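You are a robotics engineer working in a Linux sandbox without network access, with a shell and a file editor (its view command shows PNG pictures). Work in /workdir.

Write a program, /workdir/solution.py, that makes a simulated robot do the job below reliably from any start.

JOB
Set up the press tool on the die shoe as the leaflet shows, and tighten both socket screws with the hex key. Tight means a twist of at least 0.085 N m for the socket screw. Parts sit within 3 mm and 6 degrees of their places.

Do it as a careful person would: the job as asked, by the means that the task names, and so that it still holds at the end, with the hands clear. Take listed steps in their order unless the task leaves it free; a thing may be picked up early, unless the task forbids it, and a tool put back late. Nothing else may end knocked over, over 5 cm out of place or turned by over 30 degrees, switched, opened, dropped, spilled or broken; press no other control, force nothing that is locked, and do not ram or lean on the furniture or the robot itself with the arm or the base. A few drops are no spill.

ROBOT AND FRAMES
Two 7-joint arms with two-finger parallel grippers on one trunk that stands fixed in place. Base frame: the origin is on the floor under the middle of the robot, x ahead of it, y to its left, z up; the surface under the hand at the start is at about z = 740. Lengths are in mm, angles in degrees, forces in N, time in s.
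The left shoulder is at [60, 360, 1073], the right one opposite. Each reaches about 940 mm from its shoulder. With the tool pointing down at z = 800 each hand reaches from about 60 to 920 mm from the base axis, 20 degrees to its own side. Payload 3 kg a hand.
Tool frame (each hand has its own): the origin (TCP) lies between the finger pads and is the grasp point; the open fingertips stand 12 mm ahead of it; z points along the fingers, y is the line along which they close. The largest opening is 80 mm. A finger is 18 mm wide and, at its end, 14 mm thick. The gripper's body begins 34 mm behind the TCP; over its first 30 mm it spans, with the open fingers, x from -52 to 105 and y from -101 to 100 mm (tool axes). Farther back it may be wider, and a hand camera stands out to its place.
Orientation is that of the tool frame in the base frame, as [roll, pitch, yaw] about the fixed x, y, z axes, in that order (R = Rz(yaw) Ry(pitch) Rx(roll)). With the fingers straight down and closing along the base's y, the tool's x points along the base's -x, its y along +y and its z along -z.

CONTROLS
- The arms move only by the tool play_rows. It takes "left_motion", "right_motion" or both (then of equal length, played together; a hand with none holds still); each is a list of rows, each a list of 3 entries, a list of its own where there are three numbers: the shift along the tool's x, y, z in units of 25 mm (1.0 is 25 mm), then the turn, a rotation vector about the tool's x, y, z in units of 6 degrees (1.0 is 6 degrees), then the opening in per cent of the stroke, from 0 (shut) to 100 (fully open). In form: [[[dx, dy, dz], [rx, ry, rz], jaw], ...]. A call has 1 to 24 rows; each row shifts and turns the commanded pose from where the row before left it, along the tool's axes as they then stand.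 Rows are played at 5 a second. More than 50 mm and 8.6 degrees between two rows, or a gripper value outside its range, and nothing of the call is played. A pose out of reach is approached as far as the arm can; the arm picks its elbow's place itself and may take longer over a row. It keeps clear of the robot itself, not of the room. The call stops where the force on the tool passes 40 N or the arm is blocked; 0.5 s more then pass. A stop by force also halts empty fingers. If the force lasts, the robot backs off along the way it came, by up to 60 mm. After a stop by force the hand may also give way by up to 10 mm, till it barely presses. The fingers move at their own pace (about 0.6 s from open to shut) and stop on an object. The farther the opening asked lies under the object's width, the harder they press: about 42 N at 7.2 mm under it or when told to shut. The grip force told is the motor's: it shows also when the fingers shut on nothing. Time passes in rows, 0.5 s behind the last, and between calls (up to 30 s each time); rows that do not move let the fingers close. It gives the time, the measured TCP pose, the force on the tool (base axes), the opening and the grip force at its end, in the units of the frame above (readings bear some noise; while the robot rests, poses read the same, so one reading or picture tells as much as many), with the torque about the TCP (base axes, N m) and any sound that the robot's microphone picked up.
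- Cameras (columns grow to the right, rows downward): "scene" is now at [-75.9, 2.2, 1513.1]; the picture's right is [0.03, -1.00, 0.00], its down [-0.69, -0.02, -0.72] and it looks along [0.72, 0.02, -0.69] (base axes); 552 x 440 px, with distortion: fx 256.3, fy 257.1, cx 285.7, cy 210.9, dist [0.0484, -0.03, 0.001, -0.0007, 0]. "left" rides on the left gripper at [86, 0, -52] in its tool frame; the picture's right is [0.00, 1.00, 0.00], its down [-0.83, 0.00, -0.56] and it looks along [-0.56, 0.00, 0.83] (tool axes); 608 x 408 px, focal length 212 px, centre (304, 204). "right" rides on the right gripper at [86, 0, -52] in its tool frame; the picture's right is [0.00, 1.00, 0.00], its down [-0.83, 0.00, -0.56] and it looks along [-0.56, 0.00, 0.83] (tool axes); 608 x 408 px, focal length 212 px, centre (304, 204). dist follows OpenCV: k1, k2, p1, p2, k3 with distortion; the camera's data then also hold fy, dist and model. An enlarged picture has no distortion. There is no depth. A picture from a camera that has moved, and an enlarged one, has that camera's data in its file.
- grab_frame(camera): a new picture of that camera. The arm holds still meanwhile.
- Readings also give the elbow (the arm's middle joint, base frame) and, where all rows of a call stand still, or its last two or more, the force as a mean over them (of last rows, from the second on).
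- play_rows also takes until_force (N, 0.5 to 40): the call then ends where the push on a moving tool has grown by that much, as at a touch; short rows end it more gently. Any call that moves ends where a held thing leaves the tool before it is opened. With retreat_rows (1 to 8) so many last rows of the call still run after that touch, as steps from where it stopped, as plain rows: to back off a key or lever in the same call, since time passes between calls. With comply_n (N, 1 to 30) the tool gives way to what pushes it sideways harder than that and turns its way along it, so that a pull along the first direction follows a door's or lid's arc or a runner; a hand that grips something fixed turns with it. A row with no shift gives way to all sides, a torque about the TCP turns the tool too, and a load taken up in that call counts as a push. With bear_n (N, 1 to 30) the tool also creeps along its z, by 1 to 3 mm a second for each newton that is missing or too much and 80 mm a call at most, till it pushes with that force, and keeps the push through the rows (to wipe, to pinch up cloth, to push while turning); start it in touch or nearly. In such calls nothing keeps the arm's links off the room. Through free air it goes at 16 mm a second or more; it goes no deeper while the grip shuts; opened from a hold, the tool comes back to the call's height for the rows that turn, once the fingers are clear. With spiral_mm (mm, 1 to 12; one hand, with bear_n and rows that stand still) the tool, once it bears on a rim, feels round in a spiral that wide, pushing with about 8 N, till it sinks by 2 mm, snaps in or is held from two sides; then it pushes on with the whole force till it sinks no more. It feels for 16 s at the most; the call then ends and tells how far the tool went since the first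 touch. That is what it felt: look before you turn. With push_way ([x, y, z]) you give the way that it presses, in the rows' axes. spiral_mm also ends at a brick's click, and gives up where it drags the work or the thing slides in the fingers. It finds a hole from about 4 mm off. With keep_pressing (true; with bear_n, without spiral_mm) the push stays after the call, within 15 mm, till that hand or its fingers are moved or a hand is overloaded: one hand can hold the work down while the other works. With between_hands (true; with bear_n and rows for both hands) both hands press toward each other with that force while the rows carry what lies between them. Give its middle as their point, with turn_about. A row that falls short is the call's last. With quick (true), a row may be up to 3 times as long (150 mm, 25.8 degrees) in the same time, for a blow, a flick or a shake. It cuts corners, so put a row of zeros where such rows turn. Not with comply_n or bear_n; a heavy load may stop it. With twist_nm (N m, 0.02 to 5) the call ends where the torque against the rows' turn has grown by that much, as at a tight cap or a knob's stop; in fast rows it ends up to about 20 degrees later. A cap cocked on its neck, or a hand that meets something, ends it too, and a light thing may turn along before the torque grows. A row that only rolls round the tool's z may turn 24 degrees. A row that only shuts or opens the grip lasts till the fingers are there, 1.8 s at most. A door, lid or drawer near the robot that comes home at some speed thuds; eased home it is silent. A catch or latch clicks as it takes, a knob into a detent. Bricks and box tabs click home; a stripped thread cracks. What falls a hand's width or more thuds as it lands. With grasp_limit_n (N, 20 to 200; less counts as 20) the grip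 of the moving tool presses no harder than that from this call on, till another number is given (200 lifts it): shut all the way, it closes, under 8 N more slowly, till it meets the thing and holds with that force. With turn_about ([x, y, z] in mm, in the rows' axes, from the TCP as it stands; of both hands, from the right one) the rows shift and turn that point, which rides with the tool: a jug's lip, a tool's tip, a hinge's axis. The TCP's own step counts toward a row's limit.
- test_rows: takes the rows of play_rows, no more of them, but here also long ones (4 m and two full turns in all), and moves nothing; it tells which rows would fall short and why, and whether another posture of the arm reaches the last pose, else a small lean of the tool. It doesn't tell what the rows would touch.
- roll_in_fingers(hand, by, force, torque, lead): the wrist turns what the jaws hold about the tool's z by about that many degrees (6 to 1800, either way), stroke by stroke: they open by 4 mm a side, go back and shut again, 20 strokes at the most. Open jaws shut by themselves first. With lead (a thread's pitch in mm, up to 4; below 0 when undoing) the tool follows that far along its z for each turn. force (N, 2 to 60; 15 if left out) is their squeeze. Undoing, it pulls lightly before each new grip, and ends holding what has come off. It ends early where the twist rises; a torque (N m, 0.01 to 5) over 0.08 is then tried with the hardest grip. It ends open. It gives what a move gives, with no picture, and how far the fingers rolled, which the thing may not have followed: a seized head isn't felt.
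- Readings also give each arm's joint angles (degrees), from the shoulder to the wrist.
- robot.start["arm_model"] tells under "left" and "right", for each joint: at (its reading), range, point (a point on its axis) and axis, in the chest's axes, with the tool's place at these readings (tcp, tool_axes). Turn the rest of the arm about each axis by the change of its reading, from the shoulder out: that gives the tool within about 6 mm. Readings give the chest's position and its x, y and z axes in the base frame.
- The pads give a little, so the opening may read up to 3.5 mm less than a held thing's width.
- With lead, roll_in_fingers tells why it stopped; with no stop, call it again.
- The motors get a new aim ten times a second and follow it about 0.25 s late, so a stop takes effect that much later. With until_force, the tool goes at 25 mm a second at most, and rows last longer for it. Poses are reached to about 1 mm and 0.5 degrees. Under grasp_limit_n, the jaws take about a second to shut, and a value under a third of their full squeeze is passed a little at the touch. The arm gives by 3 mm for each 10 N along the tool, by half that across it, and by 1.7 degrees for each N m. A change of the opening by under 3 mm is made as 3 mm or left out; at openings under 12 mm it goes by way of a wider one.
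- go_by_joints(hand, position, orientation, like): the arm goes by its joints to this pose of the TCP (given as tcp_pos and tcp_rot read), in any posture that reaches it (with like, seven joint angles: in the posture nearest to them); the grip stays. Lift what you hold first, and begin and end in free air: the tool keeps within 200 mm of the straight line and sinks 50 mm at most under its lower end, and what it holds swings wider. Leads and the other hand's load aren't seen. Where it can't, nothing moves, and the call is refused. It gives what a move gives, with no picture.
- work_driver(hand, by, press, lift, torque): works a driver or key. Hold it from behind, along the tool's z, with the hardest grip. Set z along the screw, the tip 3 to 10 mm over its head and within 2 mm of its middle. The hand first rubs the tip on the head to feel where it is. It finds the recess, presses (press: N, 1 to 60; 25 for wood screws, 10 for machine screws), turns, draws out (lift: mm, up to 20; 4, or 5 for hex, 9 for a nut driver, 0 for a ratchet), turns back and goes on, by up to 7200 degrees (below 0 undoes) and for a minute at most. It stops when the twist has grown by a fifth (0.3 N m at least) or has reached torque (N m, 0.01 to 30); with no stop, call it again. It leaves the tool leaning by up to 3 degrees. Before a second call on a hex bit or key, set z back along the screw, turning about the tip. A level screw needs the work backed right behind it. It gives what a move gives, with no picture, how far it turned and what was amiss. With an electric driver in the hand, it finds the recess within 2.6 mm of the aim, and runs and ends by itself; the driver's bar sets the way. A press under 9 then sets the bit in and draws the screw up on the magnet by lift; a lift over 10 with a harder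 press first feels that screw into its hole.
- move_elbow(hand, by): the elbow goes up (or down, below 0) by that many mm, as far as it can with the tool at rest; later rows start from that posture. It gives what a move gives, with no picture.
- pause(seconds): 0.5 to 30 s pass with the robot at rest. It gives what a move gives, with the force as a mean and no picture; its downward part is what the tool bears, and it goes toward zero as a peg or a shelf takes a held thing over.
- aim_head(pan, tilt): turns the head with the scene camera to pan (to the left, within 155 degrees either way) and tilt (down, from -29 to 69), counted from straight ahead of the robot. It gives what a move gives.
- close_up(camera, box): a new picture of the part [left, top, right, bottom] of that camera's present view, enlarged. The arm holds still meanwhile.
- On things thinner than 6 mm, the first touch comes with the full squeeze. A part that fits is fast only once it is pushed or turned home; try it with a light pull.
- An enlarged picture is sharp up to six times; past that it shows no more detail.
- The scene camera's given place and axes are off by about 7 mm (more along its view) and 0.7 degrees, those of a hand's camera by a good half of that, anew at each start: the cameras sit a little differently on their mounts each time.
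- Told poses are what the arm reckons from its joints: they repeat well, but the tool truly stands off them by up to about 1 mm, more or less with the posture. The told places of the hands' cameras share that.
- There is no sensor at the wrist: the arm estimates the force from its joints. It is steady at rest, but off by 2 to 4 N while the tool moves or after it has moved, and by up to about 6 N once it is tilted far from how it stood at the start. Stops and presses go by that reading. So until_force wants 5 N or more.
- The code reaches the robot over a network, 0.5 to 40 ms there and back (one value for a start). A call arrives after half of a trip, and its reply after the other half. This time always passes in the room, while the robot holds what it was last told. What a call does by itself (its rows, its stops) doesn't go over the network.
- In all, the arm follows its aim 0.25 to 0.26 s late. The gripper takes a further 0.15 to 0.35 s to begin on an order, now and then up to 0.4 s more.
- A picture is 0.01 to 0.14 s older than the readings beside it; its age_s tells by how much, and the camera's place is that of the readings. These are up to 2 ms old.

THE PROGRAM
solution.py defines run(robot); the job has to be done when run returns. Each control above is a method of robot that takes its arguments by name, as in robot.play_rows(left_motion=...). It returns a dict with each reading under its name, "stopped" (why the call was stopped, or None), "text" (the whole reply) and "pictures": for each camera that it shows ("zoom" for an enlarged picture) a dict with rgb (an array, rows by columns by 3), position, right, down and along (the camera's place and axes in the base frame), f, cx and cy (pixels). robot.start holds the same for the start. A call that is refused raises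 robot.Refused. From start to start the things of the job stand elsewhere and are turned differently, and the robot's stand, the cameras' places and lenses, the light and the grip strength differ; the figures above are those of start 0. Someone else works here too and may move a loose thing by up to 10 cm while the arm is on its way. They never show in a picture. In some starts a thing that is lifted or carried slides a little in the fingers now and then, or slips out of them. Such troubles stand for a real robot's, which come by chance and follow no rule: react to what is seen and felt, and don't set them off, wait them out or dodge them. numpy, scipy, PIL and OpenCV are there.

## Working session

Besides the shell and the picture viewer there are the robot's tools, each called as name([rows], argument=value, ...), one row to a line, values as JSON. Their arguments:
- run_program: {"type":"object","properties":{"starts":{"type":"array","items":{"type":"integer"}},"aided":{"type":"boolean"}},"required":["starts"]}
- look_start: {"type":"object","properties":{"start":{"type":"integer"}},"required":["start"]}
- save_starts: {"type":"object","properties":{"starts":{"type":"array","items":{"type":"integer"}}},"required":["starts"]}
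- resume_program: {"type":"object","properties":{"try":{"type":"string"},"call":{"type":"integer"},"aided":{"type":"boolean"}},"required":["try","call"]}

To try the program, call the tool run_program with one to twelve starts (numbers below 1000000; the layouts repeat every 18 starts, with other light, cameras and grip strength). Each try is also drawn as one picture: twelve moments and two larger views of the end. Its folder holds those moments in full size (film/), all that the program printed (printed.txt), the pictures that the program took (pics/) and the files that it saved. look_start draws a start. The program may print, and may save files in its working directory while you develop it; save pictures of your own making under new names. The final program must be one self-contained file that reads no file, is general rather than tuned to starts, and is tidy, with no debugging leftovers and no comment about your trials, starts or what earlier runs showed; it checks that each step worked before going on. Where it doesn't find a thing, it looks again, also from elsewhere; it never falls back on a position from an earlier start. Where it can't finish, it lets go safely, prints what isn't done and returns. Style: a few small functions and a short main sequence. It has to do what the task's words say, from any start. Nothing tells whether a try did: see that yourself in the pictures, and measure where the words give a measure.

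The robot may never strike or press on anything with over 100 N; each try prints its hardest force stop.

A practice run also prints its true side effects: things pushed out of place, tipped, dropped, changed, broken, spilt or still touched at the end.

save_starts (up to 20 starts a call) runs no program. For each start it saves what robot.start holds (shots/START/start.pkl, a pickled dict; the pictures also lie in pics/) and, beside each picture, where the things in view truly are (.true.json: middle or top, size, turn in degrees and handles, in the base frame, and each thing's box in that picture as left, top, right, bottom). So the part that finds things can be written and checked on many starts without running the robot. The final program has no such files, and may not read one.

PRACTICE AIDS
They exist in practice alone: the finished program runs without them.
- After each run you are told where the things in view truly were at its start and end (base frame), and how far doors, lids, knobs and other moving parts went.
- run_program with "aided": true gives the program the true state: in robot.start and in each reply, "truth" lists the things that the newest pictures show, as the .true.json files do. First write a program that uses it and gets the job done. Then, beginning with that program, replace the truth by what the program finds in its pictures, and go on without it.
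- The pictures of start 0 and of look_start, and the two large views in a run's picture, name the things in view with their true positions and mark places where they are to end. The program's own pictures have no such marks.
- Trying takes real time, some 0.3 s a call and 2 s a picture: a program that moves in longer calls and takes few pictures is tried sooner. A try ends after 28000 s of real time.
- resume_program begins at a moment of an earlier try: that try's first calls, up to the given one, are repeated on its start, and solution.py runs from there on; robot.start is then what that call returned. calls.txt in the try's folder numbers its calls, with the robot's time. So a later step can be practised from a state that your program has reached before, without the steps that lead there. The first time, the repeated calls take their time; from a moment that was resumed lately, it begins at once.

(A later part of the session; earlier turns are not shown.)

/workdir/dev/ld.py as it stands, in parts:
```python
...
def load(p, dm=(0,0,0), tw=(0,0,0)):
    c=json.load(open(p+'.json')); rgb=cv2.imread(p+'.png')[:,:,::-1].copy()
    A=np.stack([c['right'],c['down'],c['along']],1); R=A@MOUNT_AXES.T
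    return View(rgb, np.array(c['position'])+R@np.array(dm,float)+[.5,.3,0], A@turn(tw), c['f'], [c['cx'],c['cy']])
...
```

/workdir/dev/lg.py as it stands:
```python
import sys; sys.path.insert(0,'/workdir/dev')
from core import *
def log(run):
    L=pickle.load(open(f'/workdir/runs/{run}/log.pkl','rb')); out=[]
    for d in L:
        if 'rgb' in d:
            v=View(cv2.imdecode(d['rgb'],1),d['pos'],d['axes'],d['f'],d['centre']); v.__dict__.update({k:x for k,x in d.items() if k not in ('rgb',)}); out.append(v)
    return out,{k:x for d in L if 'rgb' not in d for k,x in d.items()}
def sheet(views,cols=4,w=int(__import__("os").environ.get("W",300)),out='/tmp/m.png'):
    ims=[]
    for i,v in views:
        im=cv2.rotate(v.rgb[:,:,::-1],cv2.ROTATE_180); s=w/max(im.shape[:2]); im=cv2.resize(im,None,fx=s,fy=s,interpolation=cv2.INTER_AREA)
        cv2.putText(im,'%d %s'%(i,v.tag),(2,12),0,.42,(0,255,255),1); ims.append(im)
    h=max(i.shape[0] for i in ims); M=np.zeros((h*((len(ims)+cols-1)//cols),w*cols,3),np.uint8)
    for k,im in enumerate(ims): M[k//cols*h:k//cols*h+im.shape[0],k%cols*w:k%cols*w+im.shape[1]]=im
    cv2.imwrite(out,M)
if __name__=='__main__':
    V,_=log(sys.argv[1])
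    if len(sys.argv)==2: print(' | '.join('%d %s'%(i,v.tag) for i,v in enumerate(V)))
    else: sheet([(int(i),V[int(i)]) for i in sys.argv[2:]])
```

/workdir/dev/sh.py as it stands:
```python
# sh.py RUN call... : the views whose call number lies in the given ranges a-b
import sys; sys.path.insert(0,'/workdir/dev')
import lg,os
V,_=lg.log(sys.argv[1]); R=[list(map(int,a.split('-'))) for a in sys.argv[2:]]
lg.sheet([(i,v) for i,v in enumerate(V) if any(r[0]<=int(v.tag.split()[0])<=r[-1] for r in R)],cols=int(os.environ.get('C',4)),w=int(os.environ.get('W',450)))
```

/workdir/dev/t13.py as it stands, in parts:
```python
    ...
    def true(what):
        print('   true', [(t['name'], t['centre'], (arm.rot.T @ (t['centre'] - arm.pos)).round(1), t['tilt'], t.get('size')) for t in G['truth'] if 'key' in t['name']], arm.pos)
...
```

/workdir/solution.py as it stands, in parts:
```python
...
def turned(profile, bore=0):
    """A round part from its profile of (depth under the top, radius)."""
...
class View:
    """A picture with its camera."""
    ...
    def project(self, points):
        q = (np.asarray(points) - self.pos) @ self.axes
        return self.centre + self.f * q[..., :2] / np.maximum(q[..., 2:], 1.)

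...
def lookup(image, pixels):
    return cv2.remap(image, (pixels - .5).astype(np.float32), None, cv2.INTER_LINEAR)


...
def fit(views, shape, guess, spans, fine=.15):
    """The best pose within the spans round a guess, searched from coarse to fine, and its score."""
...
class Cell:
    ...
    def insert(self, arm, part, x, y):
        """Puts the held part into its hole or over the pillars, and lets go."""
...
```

run_program(starts=[2,7], aided=true)

```text
start 2: the program ran to its end; ended at 1957 s after 1067 calls; force stops 0; side effects: none; picture: runs/039_start2/film.png
truly, at the start (base frame, mm): large die button middle [597.0, -157.0, 778.0], turned -66.0 degrees; large punch middle [661.0, -258.0, 771.0], turned -90.0 degrees; small die button middle [702.0, -276.0, 778.0], turned -172.0 degrees; small punch middle [661.0, -148.0, 771.0], turned -90.0 degrees; small die button middle [589.0, -236.0, 778.0], turned 174.0 degrees; small punch middle [661.0, -203.0, 771.0], turned -90.0 degrees; guide pillar middle [817.0, -203.0, 800.0], turned -90.0 degrees; gauge pin middle [583.0, -313.0, 764.0], turned -90.0 degrees; die spring middle [697.0, -157.0, 781.0], turned -97.0 degrees; guide pillar middle [817.0, -258.0, 800.0], turned -90.0 degrees; gauge pin middle [661.0, -313.0, 764.0], turned -90.0 degrees; die spring middle [702.0, -229.0, 781.0], turned 21.0 degrees; stripper plate middle [703.0, 260.0, 764.0], turned -90.0 degrees; punch plate middle [618.0, 260.0, 767.0], turned -90.0 degrees; shank plate middle [788.0, 260.0, 778.0], turned -90.0 degrees; socket screw middle [739.0, -258.0, 766.0], turned -90.0 degrees
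truly, at the end (base frame, mm): large die button middle [738.0, 20.0, 766.0], turned -69.0 degrees; large punch middle [738.0, 21.0, 806.0], turned -104.0 degrees; small die button middle [738.0, -6.0, 766.0], turned -134.0 degrees; small punch middle [737.0, -5.0, 806.0], turned 75.0 degrees; small die button middle [738.0, 46.0, 766.0], turned 173.0 degrees; small punch middle [738.0, 47.0, 806.0], turned -93.0 degrees; guide pillar middle [738.0, 79.0, 800.0], turned -92.0 degrees; gauge pin middle [778.0, 65.0, 773.0], turned -89.0 degrees; die spring middle [737.0, -37.0, 798.0], turned -124.0 degrees; guide pillar middle [737.0, -37.0, 800.0], turned -92.0 degrees; gauge pin middle [778.0, -25.0, 773.0], turned -67.0 degrees; die spring middle [738.0, 79.0, 798.0], turned 21.0 degrees; stripper plate middle [738.0, 21.0, 780.0], turned -90.0 degrees; punch plate middle [738.0, 21.0, 818.0], turned -91.0 degrees; shank plate middle [738.0, 21.0, 848.0], turned -91.0 degrees; socket screw middle [737.0, -20.0, 830.0], turned 170.0 degrees
small punch: it slipped out of the fingers; looking again
small punch: it slipped out of the fingers; looking again
large punch: it slipped out of the fingers; looking again
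large punch: the fingers meet something beside the large punch; looking again
large punch: it slipped out of the fingers; looking again
The press tool is set up and both screws are tight.
END 1067 1957.3 {'play_rows': 2428, 'close_up': 121} 2645

start 7: the program ran to its end; ended at 1555 s after 862 calls; force stops 0; side effects: none; picture: runs/039_start7/film.png
truly, at the start (base frame, mm): large die button middle [768.0, -167.0, 778.0], turned -31.0 degrees; large punch middle [661.0, -258.0, 771.0], turned -90.0 degrees; small die button middle [699.0, -180.0, 778.0], turned -143.0 degrees; small punch middle [661.0, -148.0, 771.0], turned -90.0 degrees; small die button middle [587.0, -152.0, 778.0], turned -57.0 degrees; small punch middle [661.0, -203.0, 771.0], turned -90.0 degrees; guide pillar middle [817.0, -203.0, 800.0], turned -90.0 degrees; gauge pin middle [583.0, -313.0, 764.0], turned -90.0 degrees; die spring middle [775.0, -269.0, 781.0], turned 18.0 degrees; guide pillar middle [817.0, -258.0, 800.0], turned -90.0 degrees; gauge pin middle [661.0, -313.0, 764.0], turned -90.0 degrees; die spring middle [845.0, -131.0, 781.0], turned -32.0 degrees; stripper plate middle [703.0, 260.0, 764.0], turned -90.0 degrees; punch plate middle [618.0, 260.0, 767.0], turned -90.0 degrees; shank plate middle [788.0, 260.0, 778.0], turned -90.0 degrees; socket screw middle [739.0, -258.0, 766.0], turned -90.0 degrees
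truly, at the end (base frame, mm): large die button middle [738.0, 20.0, 766.0], turned -36.0 degrees; large punch middle [738.0, 19.0, 806.0], turned -93.0 degrees; small die button middle [738.0, -6.0, 766.0], turned -143.0 degrees; small punch middle [737.0, -7.0, 806.0], turned -102.0 degrees; small die button middle [738.0, 46.0, 766.0], turned -57.0 degrees; small punch middle [739.0, 45.0, 806.0], turned -92.0 degrees; guide pillar middle [737.0, -38.0, 800.0], turned -79.0 degrees; gauge pin middle [778.0, -25.0, 773.0], turned -91.0 degrees; die spring middle [739.0, 78.0, 798.0], turned 34.0 degrees; guide pillar middle [739.0, 78.0, 800.0], turned -101.0 degrees; gauge pin middle [778.0, 65.0, 773.0], turned -89.0 degrees; die spring middle [737.0, -38.0, 798.0], turned -17.0 degrees; stripper plate middle [738.0, 20.0, 780.0], turned -91.0 degrees; punch plate middle [738.0, 19.0, 818.0], turned -92.0 degrees; shank plate middle [738.0, 20.0, 848.0], turned -92.0 degrees; socket screw middle [737.0, -22.0, 830.0], turned -161.0 degrees
shank plate: the fingers meet something beside the shank plate; looking again
The press tool is set up and both screws are tight.
END 862 1554.7 {'play_rows': 2739, 'close_up': 90} 2881
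```

```bash
cd /workdir; grep -E "^==|^[a-zA-Z]|STOP|SHORT|survey|drag|set down|grasps" runs/039_start2/log.txt | cut -c1-200
```

```text
   40 survey [701.96 260.54 791.  ] None 5
   49 survey [ 698.04 -214.45  791.  ] None 22
== 49 t 110.5 ('small die button', 0, 26)
   49 grasps [25, 25, 25]
   64 survey [ 698.04 -214.45  791.  ] [([589.0, -234.0, 780.0, 0.0, 90.0], 0.47), ([682.0, -299.0, 780.0, 0.0, 90.0], 0.46), ([875.0, -251.0, 752.0, 293.0, -2.0], 0.24)] 23
   64 grasps [26, 25, 25]
   70 grasps [26, 25, 25]
== 92 t 191.3 ('small die button', 0, -26)
   92 grasps [25, 25, 25]
   97 grasps [25, 25, 24]
== 133 t 261.3 ('large die button', 0, 0)
   133 grasps [26, 25, 25]
   139 grasps [26, 25, 25]
== 173 t 324.3 ('gauge pin', 40, 45)
   173 grasps [26, 25, 25]
   179 grasps [26, 25, 25]
   186 set down [603.2   21.8  739.53]
   191 grasps [26, 25, 25]
   197 grasps [26, 25, 25]
== 216 t 392.0 ('gauge pin', 40, -45)
   219 grasps [25, 25, 25]
   233 survey [ 698.04 -214.45  791.  ] [([618.0, 286.0, 757.0, 0.0, 90.0], 0.42), ([618.0, 235.0, 757.0, 0.0, 90.0], 0.41), ([738.0, -258.0, 765.0, 0.0, 90.0], 0.51), ([661.0, -312.0, 766.0, 0.0, 90.
   233 grasps [25, 25, 25]
   239 grasps [26, 25, 25]
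   245 grasps [26, 25, 25]
== 275 t 491.8 ('guide pillar', 0, 58)
   275 grasps [26, 25, 25]
   279 grasps [26, 25, 25]
== 299 t 527.2 ('guide pillar', 0, -58)
   299 grasps [26, 25, 25]
   303 grasps [26, 25, 25]
== 323 t 561.5 ('stripper plate', 0, 0)
   325 grasps [25, 24, 24]
   330 grasps [25, 24, 24]
== 350 t 605.5 ('die spring', 0, 58)
   353 grasps [26, 25, 25]
   358 grasps [26, 25, 25]
== 376 t 645.7 ('die spring', 0, -58)
   376 grasps [25, 25, 25]
   381 grasps [25, 25, 25]
== 398 t 679.1 ('punch plate', 0, 0)
   401 grasps [25, 24, 24]
   406 grasps [25, 24, 24]
== 423 t 718.0 ('small punch', 0, 26)
   426 grasps [26, 25, 25]
   431 grasps [26, 25, 25]
== 450 t 759.0 ('small punch', 0, -26)
   450 grasps [26, 25, 25]
   455 grasps [26, 25, 25]
   460 STOP stopped in row 10 (right hand): the held thing left the tool; the commanded pose is now the measured one 
small punch: it slipped out of the fingers; looking again
   470 survey [640.5 -13.8 791. ] [([632.0, -3.0, 748.0, 105.0, 6.0], 0.32)] 12
   470 grasps [18, 17, 17]
   475 grasps [18, 17, 17]
   483 set down [603.25  20.77 737.74]
   493 survey [603.25  20.77 791.  ] [([603.0, 27.0, 749.0, 3.0, 6.0], 0.41)] 11
   495 grasps [26, 24, 24]
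   499 grasps [26, 24, 24]
   523 STOP stopped in row 12 (right hand): the held thing left the tool; the commanded pose is now the measured one 
small punch: it slipped out of the fingers; looking again
   533 survey [691.8  -5.4 791. ] [([643.0, 30.0, 747.0, 40.0, 5.0], 0.36)] 12
   535 grasps [19, 17, 17]
   539 grasps [17, 17, 16]
   547 set down [604.02  20.03 738.55]
   560 survey [604.02  20.03 791.  ] [([604.0, 20.0, 749.0, -0.0, 5.0], 0.4)] 13
   562 grasps [26, 24, 24]
   566 grasps [26, 24, 24]
== 603 t 1054.6 ('large punch', 0, 0)
   603 grasps [26, 25, 25]
   608 grasps [26, 25, 25]
   613 STOP stopped in row 22 (right hand): the held thing left the tool; the commanded pose is now the measured one 
large punch: it slipped out of the fingers; looking again
   623 survey [694.8  20.2 791. ] [([670.0, 21.0, 768.0, 0.0, 90.0], 0.42), ([670.0, 21.0, 768.0, 28.0, 90.0], 0.42)] 11
   624 grasps [-84, -85, -85]
   629 grasps [-84, -86, -87]
   641 drag [-0.36 -0.93  0.  ]
large punch: the fingers meet something beside the large punch; looking again
   659 survey [661.3  -4.5 791. ] [([659.0, -5.0, 750.0, 247.0, 4.0], 0.4)] 11
   659 grasps [12, 11, 10]
   664 grasps [13, 11, 11]
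   670 STOP stopped in row 10 (right hand): the held thing left the tool; the commanded pose is now the measured one 
large punch: it slipped out of the fingers; looking again
   681 survey [630.3  18.9 791. ] [([636.0, 27.0, 751.0, 295.0, 4.0], 0.41)] 11
   683 grasps [18, 17, 17]
   687 grasps [17, 17, 17]
   695 set down [602.89  19.6  738.61]
   709 survey [602.89  19.6  791.  ] [([603.0, 19.0, 751.0, 0.0, 4.0], 0.42)] 11
   710 grasps [26, 24, 24]
   714 grasps [26, 24, 24]
== 761 t 1376.0 ('shank plate', 0, 0)
   763 grasps [25, 24, 24]
   768 grasps [25, 24, 24]
== 786 t 1414.1 ('socket screw', 0, 41)
   788 grasps [24, 24, 23]
   793 grasps [24, 24, 23]
== 813 t 1457.5 ('socket screw', 0, -41)
   813 grasps [26, 25, 25]
   819 grasps [26, 25, 25]
== 838 t 1493.8 ()
   838 grasps [25, 24, 24]
   842 grasps [25, 24, 24]
The press tool is set up and both screws are tight.
END 1067 1957.3 {'play_rows': 2428, 'close_up': 121} 2645
```

```bash
cd /workdir; grep -E "^==|^[a-zA-Z]|STOP|SHORT|survey|drag|set down" runs/039_start7/log.txt | cut -c1-200; awk '/shank plate.*0, 0\)/,/socket screw/' runs/039_start7/log.txt | cut -c1-200
```

```text
   40 survey [700.02 260.4  791.  ] None 4
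   50 survey [ 700.27 -214.6   791.  ] None 21
== 50 t 114.3 ('small die button', 0, 26)
== 90 t 184.3 ('small die button', 0, -26)
== 129 t 247.7 ('large die button', 0, 0)
== 156 t 289.2 ('gauge pin', 40, 45)
   168 set down [603.76  20.87 739.5 ]
== 197 t 355.5 ('gauge pin', 40, -45)
== 233 t 409.1 ('guide pillar', 0, 58)
== 257 t 445.6 ('guide pillar', 0, -58)
== 281 t 480.9 ('stripper plate', 0, 0)
== 306 t 521.9 ('die spring', 0, 58)
== 332 t 563.4 ('die spring', 0, -58)
== 355 t 601.3 ('punch plate', 0, 0)
== 380 t 640.2 ('small punch', 0, 26)
== 417 t 697.3 ('small punch', 0, -26)
== 441 t 732.8 ('large punch', 0, 0)
== 465 t 769.4 ('shank plate', 0, 0)
   490 drag [-1.  0.  0.]
shank plate: the fingers meet something beside the shank plate; looking again
   505 survey [718.63 260.   791.  ] [([779.0, 260.0, 766.0, 89.0, -0.0], 0.69), ([782.0, 223.0, 819.0, 179.0, 73.0], 0.37)] 7
== 530 t 904.2 ('socket screw', 0, 41)
== 557 t 947.3 ('socket screw', 0, -41)
== 581 t 982.8 ()
The press tool is set up and both screws are tight.
END 862 1554.7 {'play_rows': 2739, 'close_up': 90} 2881
== 465 t 769.4 ('shank plate', 0, 0)
   467 q right [34.2, -4.4, -47.1, 128.4, -4.3, 54.6, -55.5] [560.5, -480.5, 1030.5]
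   467 grasps [25, 24, 24]
   472 inspect [788.48 260.83 765.98  90.22  -0.11] [('shank plate', [788.5, 260.4, 764.8, 90.4, -0.6], 0.63)]
   472 grasps [25, 24, 24]
   472 grasp left [788.45 265.41 771.35] 270.35818808159877 58
   474 short 24.9
   475 grasp left [788.51 255.41 771.35] 90.35818808159878 58
   479 short 23.2
   480 grasp left [788.45 265.41 771.35] 270.35818808159877 48
   484 short 19.2
   485 grasp left [788.51 255.41 771.35] 90.35818808159878 48
   489 short 17.9
   490 drag [-1.  0.  0.]
shank plate: the fingers meet something beside the shank plate; looking again
   498 q left [47.3, 32.8, -44.1, 94.8, 25.2, 62.6, 86.1] [717.9, 234.4, 990.9]
   500 q left [36.6, 23.6, -31.0, 102.2, 13.6, 58.3, 0.3] [693.9, 259.9, 991.0]
   505 survey [718.63 260.   791.  ] [([779.0, 260.0, 766.0, 89.0, -0.0], 0.69), ([782.0, 223.0, 819.0, 179.0, 73.0], 0.37)] 7
   505 TRUTH {(778.0, 260.0, 778.0, -91.0, 0)}
   505 grasps [-114, -116, -117]
   510 inspect [778.98 260.32 766.2   89.42  -0.16] [('shank plate', [778.8, 260.0, 765.0, 269.6, 0.5], 0.66)]
   510 grasps [-114, -116, -117]
   510 grasp left [778.82 264.96 771.49] 269.56117865210643 58
   512 short 0.3
   513 carry [[779.0, 260.0], [689.0, 212.0], [637.0, 176.0], [639.0, 20.0], [739.0, 20.0]] [94, 109, 109, 37, 37, 29, 81, 85, 84, 84, 76, 78, 70, 62, 82, 82, 82, 82, 82, 82, 82, 74, 95, 103, 96, 96, 
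   518 TRUE in hand shank plate [-5.4 -0.5 -7.5] 1 w 43.9
   518 in hand [-6.81 -0.7   6.09] [-5.19 -0.    9.48] [-1.14  7.33] 0.29
   521 tap [0. 0.] [ 0.39 -0.84 -9.56]
   523 end [  0.59  -1.01 -20.39] 3.2
   527 q left [52.2, 46.5, -29.4, 78.9, 24.1, 60.7, 18.8] [688.1, -15.3, 910.6]
   530 placed [ 0.62  1.1  -0.33 -0.21 -0.28] 0.51
== 530 t 904.2 ('socket screw', 0, 41)
```

```bash
cd /workdir; awk '/== 450/,/== 761/' runs/039_start2/log.txt | grep -v " q \|grasps" | cut -c1-210; W=420 C=4 python3 dev/sh.py 039_start7 467-472 495-510
```

```text
== 450 t 759.0 ('small punch', 0, -26)
   455 inspect [ 661.75 -147.84  773.1     0.     90.  ] [('small punch', [661.1, -148.2, 770.4, 0.0, 90.0], 0.46)]
   455 grasp right [ 661.14 -148.18  800.45] 90 27.0
   457 short -0.3
   458 carry [[661.0, -148.0], [658.0, -78.0], [644.0, -52.0], [638.0, -6.0], [738.0, -6.0]] [11, 33, 81, 81, 9, 9, 9, 81, 81, 81, 73, 65, 71, 65, 65, 9, 9]
   460 STOP stopped in row 10 (right hand): the held thing left the tool; the commanded pose is now the measured one 
small punch: it slipped out of the fingers; looking again
   470 survey [640.5 -13.8 791. ] [([632.0, -3.0, 748.0, 105.0, 6.0], 0.32)] 12
   470 TRUTH {(738.0, 46.0, 807.0, -89.0, 1), (632.0, -3.0, 746.0, -162.0, 87)}
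   475 inspect [631.53  -2.55 748.37 105.4    5.6 ] [('small punch', [631.4, -2.4, 744.4, 106.2, 4.1], 0.47)]
   475 grasp right [631.36  -2.38 752.7 ] 376.24619595216143 66.0
   478 short 0.5
   479 carry [[631.0, -2.0], [632.0, 13.0], [632.0, 20.0], [638.0, 21.0], [603.0, 21.0]] [11, 11, 11, 11, 11, 17, 39, 45, 45, 54, 76, 76, 76, 68, 60, 52, 45, 45, 45]
   483 set down [603.25  20.77 737.74]
   493 survey [603.25  20.77 791.  ] [([603.0, 27.0, 749.0, 3.0, 6.0], 0.41)] 11
   493 TRUTH {(603.0, 27.0, 746.0, 91.0, 87), (738.0, 46.0, 807.0, -89.0, 1)}
   499 inspect [602.72  27.08 749.03   3.16   5.89] [('small punch', [603.1, 27.5, 745.1, 5.0, 5.2], 0.6)]
   499 grasp left [603.09  27.48 752.7 ] 5.013076873443386 27.0
   502 short 0.5
   503 carry [[603.0, 27.0], [614.0, 24.0], [627.0, 21.0], [638.0, 20.0], [588.0, 20.0]] [14, 14, 14, 14, 23, 45, 45, 45, 45, 45, 45, 45, 45, 45, 45, 37, 29]
   513 inspect [587.97  20.2  928.     0.    90.  ] [('small punch', [588.5, 18.9, 928.6, 0.0, 90.0], 0.32)]
   513 grasp right [588.53  18.91 958.6 ] 90.0 27.0
   515 short 0.3
   520 carry [[588.0, 20.0], [608.0, 10.0], [628.0, -0.0], [638.0, -6.0], [738.0, -6.0]] [9, 9, 9, 12, 34, 34, 34, 37, 37, 49, 43, 65, 65, 65, 9, 9, 9]
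   523 STOP stopped in row 12 (right hand): the held thing left the tool; the commanded pose is now the measured one 
small punch: it slipped out of the fingers; looking again
   533 survey [691.8  -5.4 791. ] [([643.0, 30.0, 747.0, 40.0, 5.0], 0.36)] 12
   533 TRUTH {(643.0, 30.0, 746.0, 160.0, 87), (738.0, 46.0, 807.0, -89.0, 1)}
   539 inspect [643.41  30.31 746.9   40.19   5.15] [('small punch', [643.3, 30.1, 745.3, 41.7, 3.5], 0.59)]
   539 grasp left [637.94  27.37 752.7 ] 386.70092037467487 33.353472578815776
   542 short 0.3
   543 carry [[643.0, 30.0], [641.0, 27.0], [640.0, 24.0], [638.0, 20.0], [603.0, 20.0]] [39, 39, 39, 31, 23, 15]
   547 set down [604.02  20.03 738.55]
   560 survey [604.02  20.03 791.  ] [([604.0, 20.0, 749.0, -0.0, 5.0], 0.4)] 13
   560 TRUTH {(604.0, 20.0, 745.0, 107.0, 87), (738.0, 46.0, 807.0, -89.0, 1)}
   566 inspect [603.62  19.74 749.06  -0.17   4.52] [('small punch', [604.2, 20.1, 744.6, 0.9, 5.0], 0.59)]
   566 grasp left [604.18  20.1  752.7 ] 0.8967152675652655 27.0
   569 short 0.3
   570 carry [[604.0, 20.0], [609.0, 20.0], [626.0, 20.0], [638.0, 20.0], [588.0, 20.0]] [14, 14, 14, 20, 42, 55, 77, 77, 77, 77, 69, 61, 53, 45, 45, 37, 29]
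   579 inspect [587.97  20.2  928.     0.    90.  ] [('small punch', [588.4, 21.8, 925.6, 0.0, 90.0], 0.34)]
   579 grasp right [588.42  21.75 955.6 ] 90.0 27.0
   581 short -0.3
   586 carry [[588.0, 22.0], [608.0, 11.0], [623.0, 3.0], [638.0, -6.0], [738.0, -6.0]] [9, 9, 9, 13, 35, 35, 35, 37, 37, 49, 43, 65, 65, 9, 9, 9]
   591 TRUE in hand small punch [ 1.2  0.7 27.3] 2 w 12.1
   593 TRUE in hand small punch [ 0.2  0.4 27.6] 1 w 12.1
   593 in hand [ 0.   -2.14 55.7 ] [ 0.  -0.  55.7] [ 0. 90.] 0.32
   593 hole [ 0.38  0.09 -0.93] 0.61
   596 tap [0. 0.] [  0.06   0.08 -10.17]
   597 end [  0.36   0.48 -42.67] 0.4
   603 placed [ 0.62 -0.99 -0.41  0.    0.  ] 0.56
== 603 t 1054.6 ('large punch', 0, 0)
   608 inspect [ 660.72 -257.23  771.92    0.     90.  ] [('large punch', [661.3, -257.8, 769.5, 0.0, 90.0], 0.5)]
   608 grasp right [ 661.3  -257.77  799.48] 90 32
   610 short -0.8
   611 carry [[661.0, -258.0], [653.0, -168.0], [645.0, -71.0], [638.0, 20.0], [738.0, 20.0]] [9, 9, 9, 9, 9, 9, 9, 9, 9, 35, 35, 35, 27, 19, 11, 9, 9, 15, 37, 49, 71, 65, 73, 17, 17]
   613 STOP stopped in row 22 (right hand): the held thing left the tool; the commanded pose is now the measured one 
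large punch: it slipped out of the fingers; looking again
   623 survey [694.8  20.2 791. ] [([670.0, 21.0, 768.0, 0.0, 90.0], 0.42), ([670.0, 21.0, 768.0, 28.0, 90.0], 0.42)] 11
   623 TRUTH {(670.0, 20.0, 766.0, 177.0, 0)}
   629 inspect [670.49  21.04 767.64  27.64  90.38] [('large punch', [670.6, 20.8, 765.2, 23.8, 90.8], 0.42)]
   629 grasp left [667.4   19.36 774.18] 23.806321508466826 32.0
   631 short 11.1
   632 grasp left [667.4   19.36 774.18] 23.806321508466826 22.0
   634 short 3.8
   635 grasp left [670.61  20.77 774.18] 368.80632150846685 38.529853480866194
   637 short 4.2
   638 grasp left [674.07  21.31 774.18] 368.80632150846685 38.529853480866194
   640 short 3.9
   641 drag [-0.36 -0.93  0.  ]
large punch: the fingers meet something beside the large punch; looking again
   659 survey [661.3  -4.5 791. ] [([659.0, -5.0, 750.0, 247.0, 4.0], 0.4)] 11
   659 TRUTH {(660.0, -5.0, 748.0, 159.0, 87)}
   664 inspect [659.44  -4.64 750.29 247.03   3.67] [('large punch', [659.7, -4.7, 747.3, 247.2, 2.6], 0.55)]
   664 grasp right [656.2   -4.18 752.7 ] 352.22080908505677 68.88688577887693
   667 short 0.5
   668 carry [[660.0, -5.0], [652.0, 4.0], [645.0, 12.0], [638.0, 21.0], [603.0, 21.0]] [38, 38, 38, 38, 38, 38, 45, 54, 76, 76, 76, 76, 68, 60, 52, 45, 45, 45]
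   670 STOP stopped in row 10 (right hand): the held thing left the tool; the commanded pose is now the measured one 
large punch: it slipped out of the fingers; looking again
   681 survey [630.3  18.9 791. ] [([636.0, 27.0, 751.0, 295.0, 4.0], 0.41)] 11
   681 TRUTH {(636.0, 27.0, 748.0, -140.0, 87)}
   687 inspect [635.92  27.25 750.94 295.18   3.67] [('large punch', [636.6, 27.3, 747.2, 296.0, 3.0], 0.57)]
   687 grasp left [636.59  27.29 752.7 ] 385.95976738498507 66.0
   690 short -0.0
   691 carry [[637.0, 27.0], [637.0, 25.0], [638.0, 22.0], [638.0, 20.0], [603.0, 20.0]] [46, 54, 76, 76, 76, 68, 60, 54, 54, 46, 46, 46]
   695 set down [602.89  19.6  738.61]
   709 survey [602.89  19.6  791.  ] [([603.0, 19.0, 751.0, 0.0, 4.0], 0.42)] 11
   709 TRUTH {(603.0, 19.0, 748.0, -73.0, 87)}
   714 inspect [602.6   18.73 751.02   0.37   3.94] [('large punch', [602.8, 19.1, 747.3, 0.9, 4.8], 0.69)]
   714 grasp left [602.84  19.08 752.7 ] 0.9304063654781587 32.0
   717 short -0.1
   718 carry [[603.0, 19.0], [614.0, 19.0], [626.0, 20.0], [638.0, 20.0], [588.0, 20.0]] [14, 14, 14, 20, 42, 55, 77, 77, 77, 77, 69, 61, 53, 45, 45, 37, 29]
   729 inspect [587.97  20.2  928.     0.    90.  ] [('large punch', [588.6, 19.5, 927.5, 0.0, 90.0], 0.41)]
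   729 grasp right [588.63  19.48 957.47] 90.0 32
   731 short -0.3
   736 carry [[588.0, 19.0], [608.0, 19.0], [621.0, 20.0], [638.0, 20.0], [738.0, 20.0]] [9, 9, 9, 13, 35, 35, 37, 37, 49, 43, 65, 65, 73, 17, 17, 17]
   741 TRUE in hand large punch [-1.2 -0.2 28.7] 2 w 17.2
   743 TRUE in hand large punch [-1.3 -0.2 28.9] 2 w 17.2
   743 in hand [ 0.    0.66 55.82] [-0.   -0.   55.82] [ 0. 90.] 0.38
   743 hole [ 0.93 -0.09 -1.25] 0.53
   746 tap [0. 0.] [0.19 0.06 0.33]
   749 TRUE in hand large punch [-1.3  0.1 28.8] 1 w 17.2
   751 TRUE in hand large punch [-1.1 -0.3 29.6] 1 w 17.2
   751 in hand [-2.79 -0.67 56.15] [ 0.    0.   56.15] [ 0. 90.] 0.60
   751 hole [-0.21  0.21 -1.39] 0.59
   754 tap [0. 0.] [ 0.16 -0.25 -9.26]
   755 end [  0.06   0.15 -42.56] 0.0
   761 placed [-0.13 -2.06 -0.89  0.    0.  ] 0.64
== 761 t 1376.0 ('shank plate', 0, 0)
```

View /tmp/m.png

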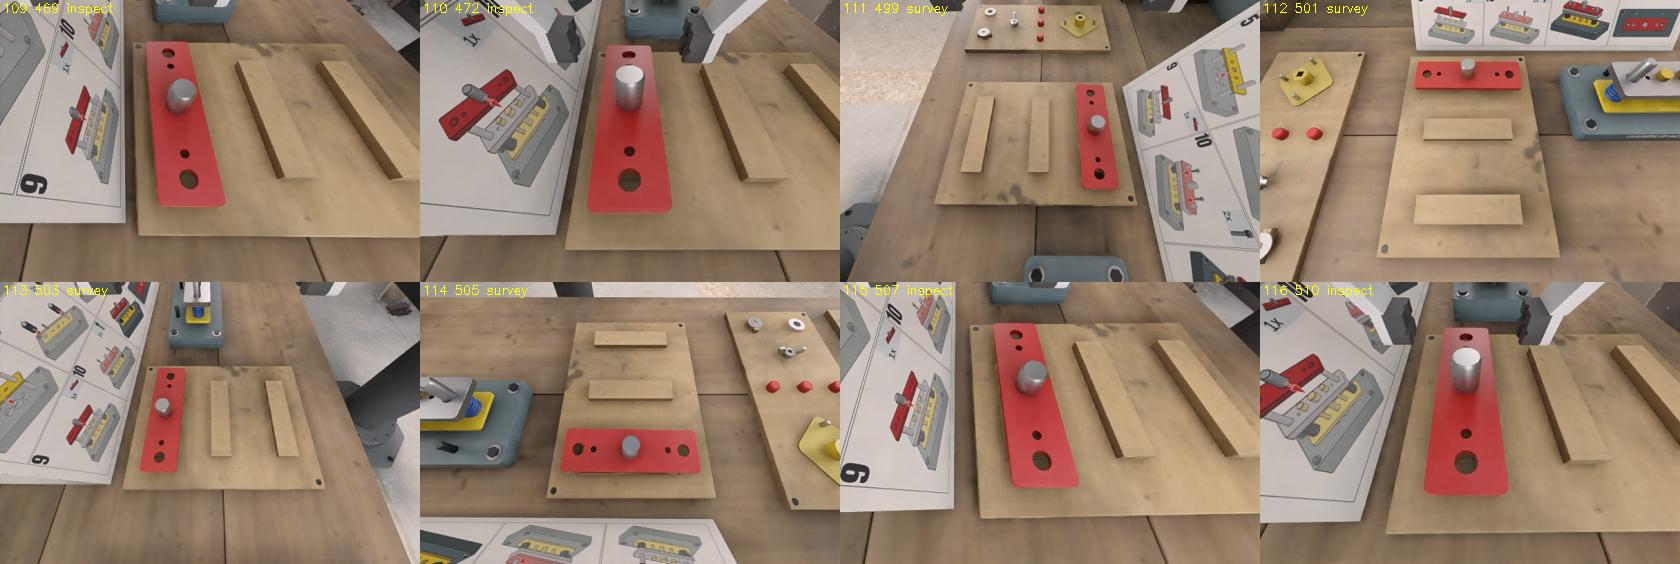

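```bash
cd /workdir; ls shots | tr '\n' ' '; ls shots/7 shots/7/pics; python3 - <<'E'
import json,glob,cv2,numpy as np
print({t['name'] for f in glob.glob('shots/*/pics/*.true.json') for t in (lambda d: d if isinstance(d,list) else d.get('things',d))(json.load(open(f)))})
ims=[]
for s in range(18):
    f=glob.glob(f'shots/{s}/pics/*scene.png')
    if not f: print('no',s); continue
    im=cv2.imread(f[0])[110:290,110:450]; im=cv2.resize(im,None,fx=1.3,fy=1.3,interpolation=cv2.INTER_CUBIC); cv2.putText(im,str(s),(2,16),0,.6,(0,255,255),2); ims.append(im)
while len(ims)%4: ims.append(0*ims[0])
cv2.imwrite('/tmp/m.png',np.vstack([np.hstack(ims[i:i+4]) for i in range(0,len(ims),4)]))
E
```

```text
0 1 10 11 12 13 14 15 16 17 2 3 4 5 6 7 8 9 shots/7:
pics
start.pkl

shots/7/pics:
000_left.json
000_left.png
000_left.true.json
000_right.json
000_right.png
000_right.true.json
000_scene.json
000_scene.png
000_scene.true.json
{'large punch', 'socket screw', 'punch plate', 'guide pillar', 'die spring', 'gauge pin', 'small punch', 'stripper plate', 'shank plate', 'large die button', 'small die button'}
```

View /tmp/m.png

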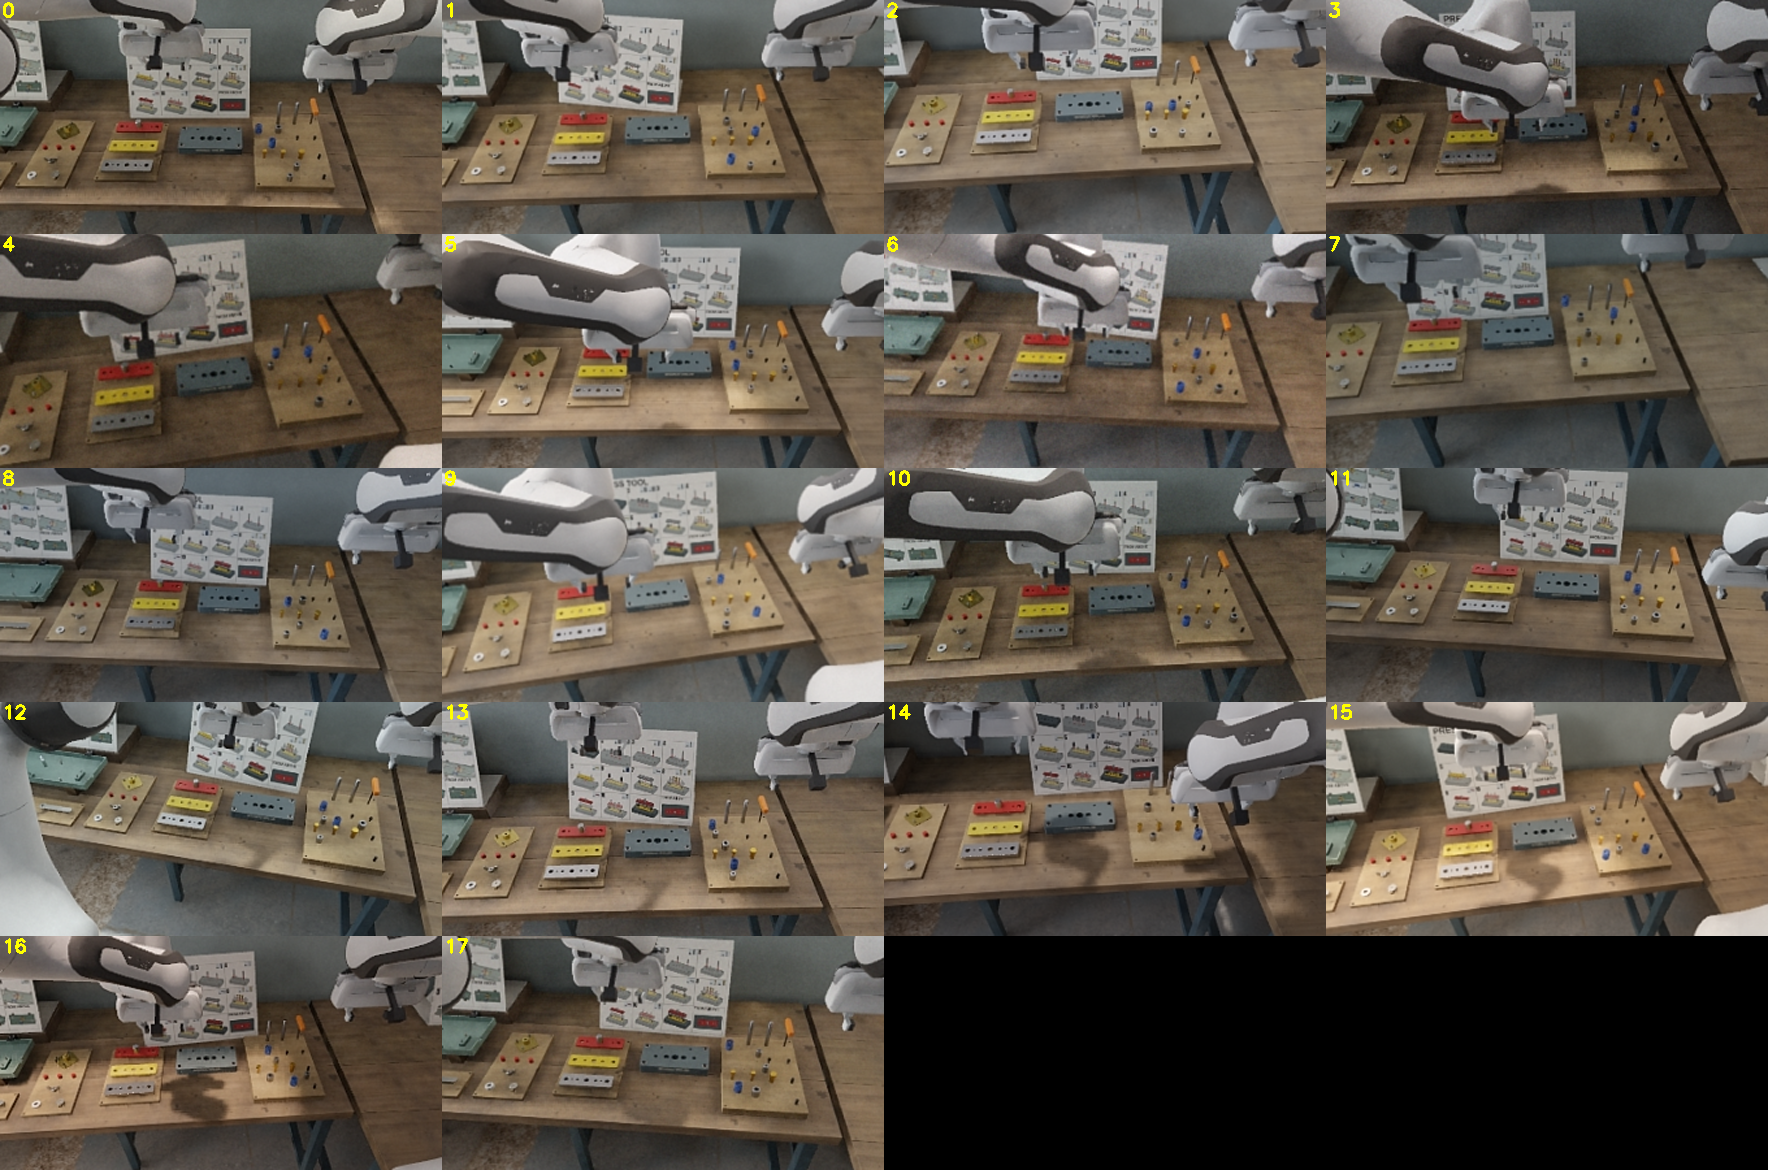

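```bash
cd /workdir; cat > /tmp/leaf.py <<'E'
import json,glob,cv2,numpy as np
SH={0:(688,70),12:(688,70),3:(738,-30),4:(588,-80),5:(688,-30),17:(738,70)}
for s in (1,8,13,14,16): SH[s]=(688,20)
for s in (2,6,7,11): SH[s]=(738,20)
for s in (9,10,15): SH[s]=(638,-80)
ims=[]
for s in range(18):
    c=json.load(open(f'shots/{s}/pics/000_scene.json')); im=cv2.imread(f'shots/{s}/pics/000_scene.png')
    if s==0: print(c)
    R=np.array([c['right'],c['down'],c['along']]); K=np.array([[c['f'],0,c['cx']],[0,c.get('fy',c['f']),c['cy']],[0,0,1]])
    xs=np.arange(260,-20,-1.6); ys=np.arange(420,-280,-1.6)
    P=np.dstack([*np.meshgrid(xs+SH[s][0],ys+SH[s][1],indexing='ij'),np.full((len(xs),len(ys)),740.)])
    px,_=cv2.projectPoints(((P-c['position'])@R.T).reshape(-1,3),np.zeros(3),np.zeros(3),K,np.array(c.get('dist',[0]*5),float))
    o=cv2.remap(im,px.reshape(len(xs),len(ys),2).astype(np.float32)-.5,None,cv2.INTER_CUBIC)
    for x in (84,150,200): cv2.line(o,(0,int((260-x)/1.6)),(len(ys),int((260-x)/1.6)),(0,0,255) if x==84 else (255,255,0),1)
    for y in (240,0,-200): cv2.line(o,(int((420-y)/1.6),0),(int((420-y)/1.6),len(xs)),(0,255,0),1)
    cv2.putText(o,str(s),(2,16),0,.6,(0,255,255),2); ims.append(o)
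while len(ims)%4: ims.append(0*ims[0])
cv2.imwrite('/tmp/m.png',np.vstack([np.hstack(ims[i:i+4]) for i in range(0,len(ims),4)]))
E
python3 /tmp/leaf.py
```

```text
{'position': [-75.9, 2.2, 1513.1], 'right': [0.0261, -0.9997, 0.0], 'down': [-0.6919, -0.018, -0.7218], 'along': [0.7216, 0.0188, -0.6921], 'f': 256.3, 'cx': 285.7, 'cy': 210.9, 'fy': 257.1, 'dist': [0.0484, -0.03, 0.001, -0.0007, 0], 'model': 'radial', 'age_s': 0.035}
```

View /tmp/m.png

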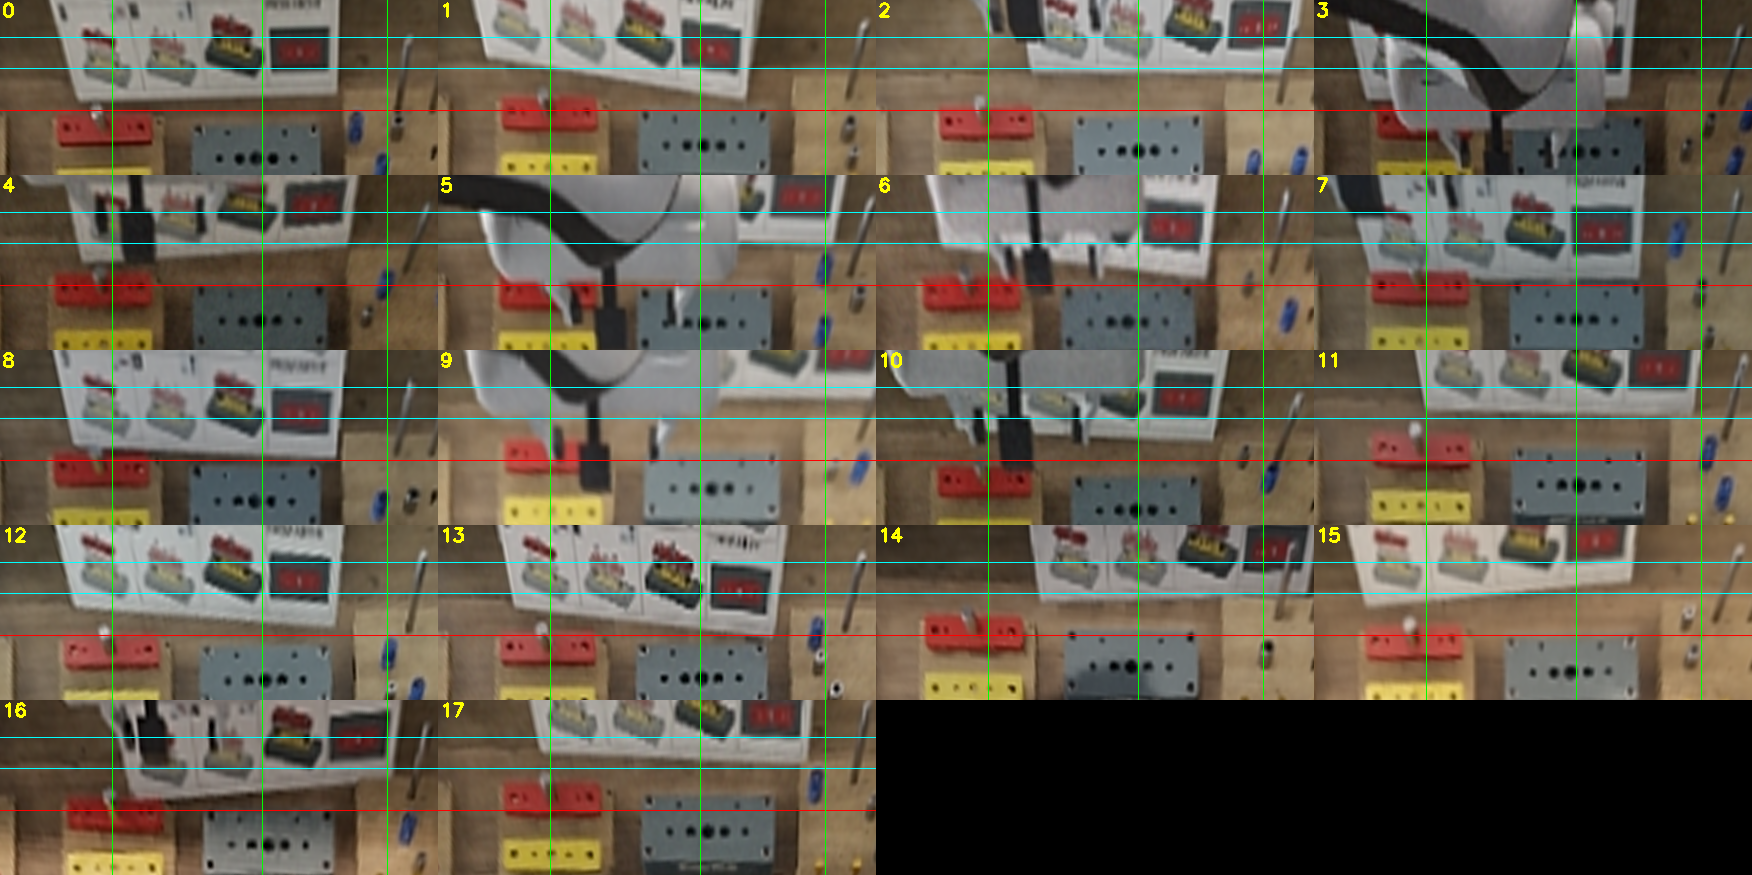

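```bash
cd /workdir; cat > /tmp/lf.py <<'E'
import sys; sys.path.insert(0,'/workdir'); sys.path.insert(0,'/workdir/dev')
import lg, numpy as np, cv2
import solution as S
V,_=lg.log('039_start7'); V=[S.View(v.rgb,v.pos,v.axes,v.f,v.centre) for v in V]
sh=np.array([738,20,740.])
idx=[11,12,13,14]
best=[]
for lean in range(16,44,2):
  for x0 in range(80,116,3):
   for yaw in (-2,0,2,4):
    h,y=np.meshgrid(np.arange(15,70,1.5),np.arange(120,290,1.5))
    P=np.dstack([x0+h*np.tan(np.radians(lean))+(y-240)*np.tan(np.radians(yaw)),y,h])+sh
    I=[S.lookup(np.dstack([V[i].rgb[...,1].astype(np.float32),np.ones(V[i].rgb.shape[:2],np.float32)]),V[i].project(P)) for i in idx]
    c=[]
    for a in range(4):
      for b in range(a):
        m=(I[a][...,1]>.99)&(I[b][...,1]>.99)
        if m.sum()>800: c.append(np.corrcoef(I[a][...,0][m],I[b][...,0][m])[0,1])
    best.append((np.mean(c) if c else 0,lean,x0,yaw,len(c)))
print(sorted(best)[::-1][:5])
# shank
for r in (8,9,10,11):
    print(r,S.fit([V[109],V[110]],S.turned([(0,r-1),(1.2,r),(24,r)]),np.array([788,260,782,0,90.]),[2,2,3,0,0]))
E
python3 /tmp/lf.py; for r in 039_start2 039_start7; do awk '/^== /{p=/plate/} p&&/in hand|tap|end|placed|^==/' runs/$r/log.txt | cut -c1-150; done
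```

```text
[(np.float64(0.9530489553840726), 30, 86, 0, 6), (np.float64(0.9415531258747304), 30, 86, -2, 6), (np.float64(0.9377670063550262), 32, 83, -2, 6), (np.float64(0.9234038700199686), 28, 89, 0, 6), (np.float64(0.9226358780616163), 26, 89, 0, 6)]
8 (array([788.63, 259.56, 782.88,   0.  ,  90.  ]), np.float64(0.31392686120395))
9 (array([787.87, 261.12, 783.02,   0.  ,  90.  ]), np.float64(0.4147166297549293))
10 (array([788.37, 260.22, 781.24,   0.  ,  90.  ]), np.float64(0.5742193670833812))
11 (array([788.2 , 258.32, 778.77,   0.  ,  90.  ]), np.float64(0.3581582160845195))
== 323 t 561.5 ('stripper plate', 0, 0)
   338 TRUE in hand stripper plate [-4.7  0.4  7.7] 0 w 43.7
   338 in hand [-4.55  0.2  10.78] [-4.99  0.   10.42] [0.04 0.47] 0.51
   341 tap [0. 0.] [-0.19  0.12 -8.88]
   343 end [  0.44   0.04 -76.32] 1.7
   350 placed [-0.6   0.57  0.51 -0.16  1.45] 0.40
== 398 t 679.1 ('punch plate', 0, 0)
   413 TRUE in hand punch plate [-5.9 -0.4  4.5] 0 w 44.1
   413 in hand [-5.14  0.02  9.82] [-5.27  0.    9.63] [0.09 0.19] 0.68
   416 tap [0. 0.] [ 0.2   0.34 -8.72]
   417 end [  0.21   0.36 -41.03] 1.6
   423 placed [ 0.12 -0.04  0.45  0.15  1.04] 0.63
== 761 t 1376.0 ('shank plate', 0, 0)
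   776 TRUE in hand shank plate [-5.2  0.1 -6.5] 0 w 43.7
   776 in hand [-5.02 -0.5   9.02] [-5.25 -0.   10.08] [-0.46  2.14] 0.34
   779 tap [0. 0.] [-0.01 -0.14 -8.92]
   780 end [ -0.29  -0.32 -21.92] 1.7
   786 placed [-0.36 -0.17 -0.36  0.45  0.38] 0.54
== 281 t 480.9 ('stripper plate', 0, 0)
   296 TRUE in hand stripper plate [-5.6 -0.2  7.1] 0 w 43.7
   296 in hand [-4.55  0.2  10.03] [-5.11  0.   10.48] [0.21 0.47] 0.54
   299 tap [0. 0.] [-0.15 -0.38 -8.86]
   300 end [  0.02  -0.27 -76.72] 1.3
   306 placed [-0.25 -0.37  0.55 -0.03 -0.19] 0.61
== 355 t 601.3 ('punch plate', 0, 0)
   370 TRUE in hand punch plate [-5.2 -0.6  5. ] 0 w 43.9
   370 in hand [-4.36  0.03  9.62] [-4.93  0.   10.11] [0.04 0.49] 0.64
   373 tap [0. 0.] [ 0.08  0.24 -8.92]
   374 end [  0.66   0.04 -42.22] 0.4
   380 placed [ 0.42 -0.3   0.12  0.3  -0.2 ] 0.54
== 465 t 769.4 ('shank plate', 0, 0)
   518 TRUE in hand shank plate [-5.4 -0.5 -7.5] 1 w 43.9
   518 in hand [-6.81 -0.7   6.09] [-5.19 -0.    9.48] [-1.14  7.33] 0.29
   521 tap [0. 0.] [ 0.39 -0.84 -9.56]
   523 end [  0.59  -1.01 -20.39] 3.2
   530 placed [ 0.62  1.1  -0.33 -0.21 -0.28] 0.51
```

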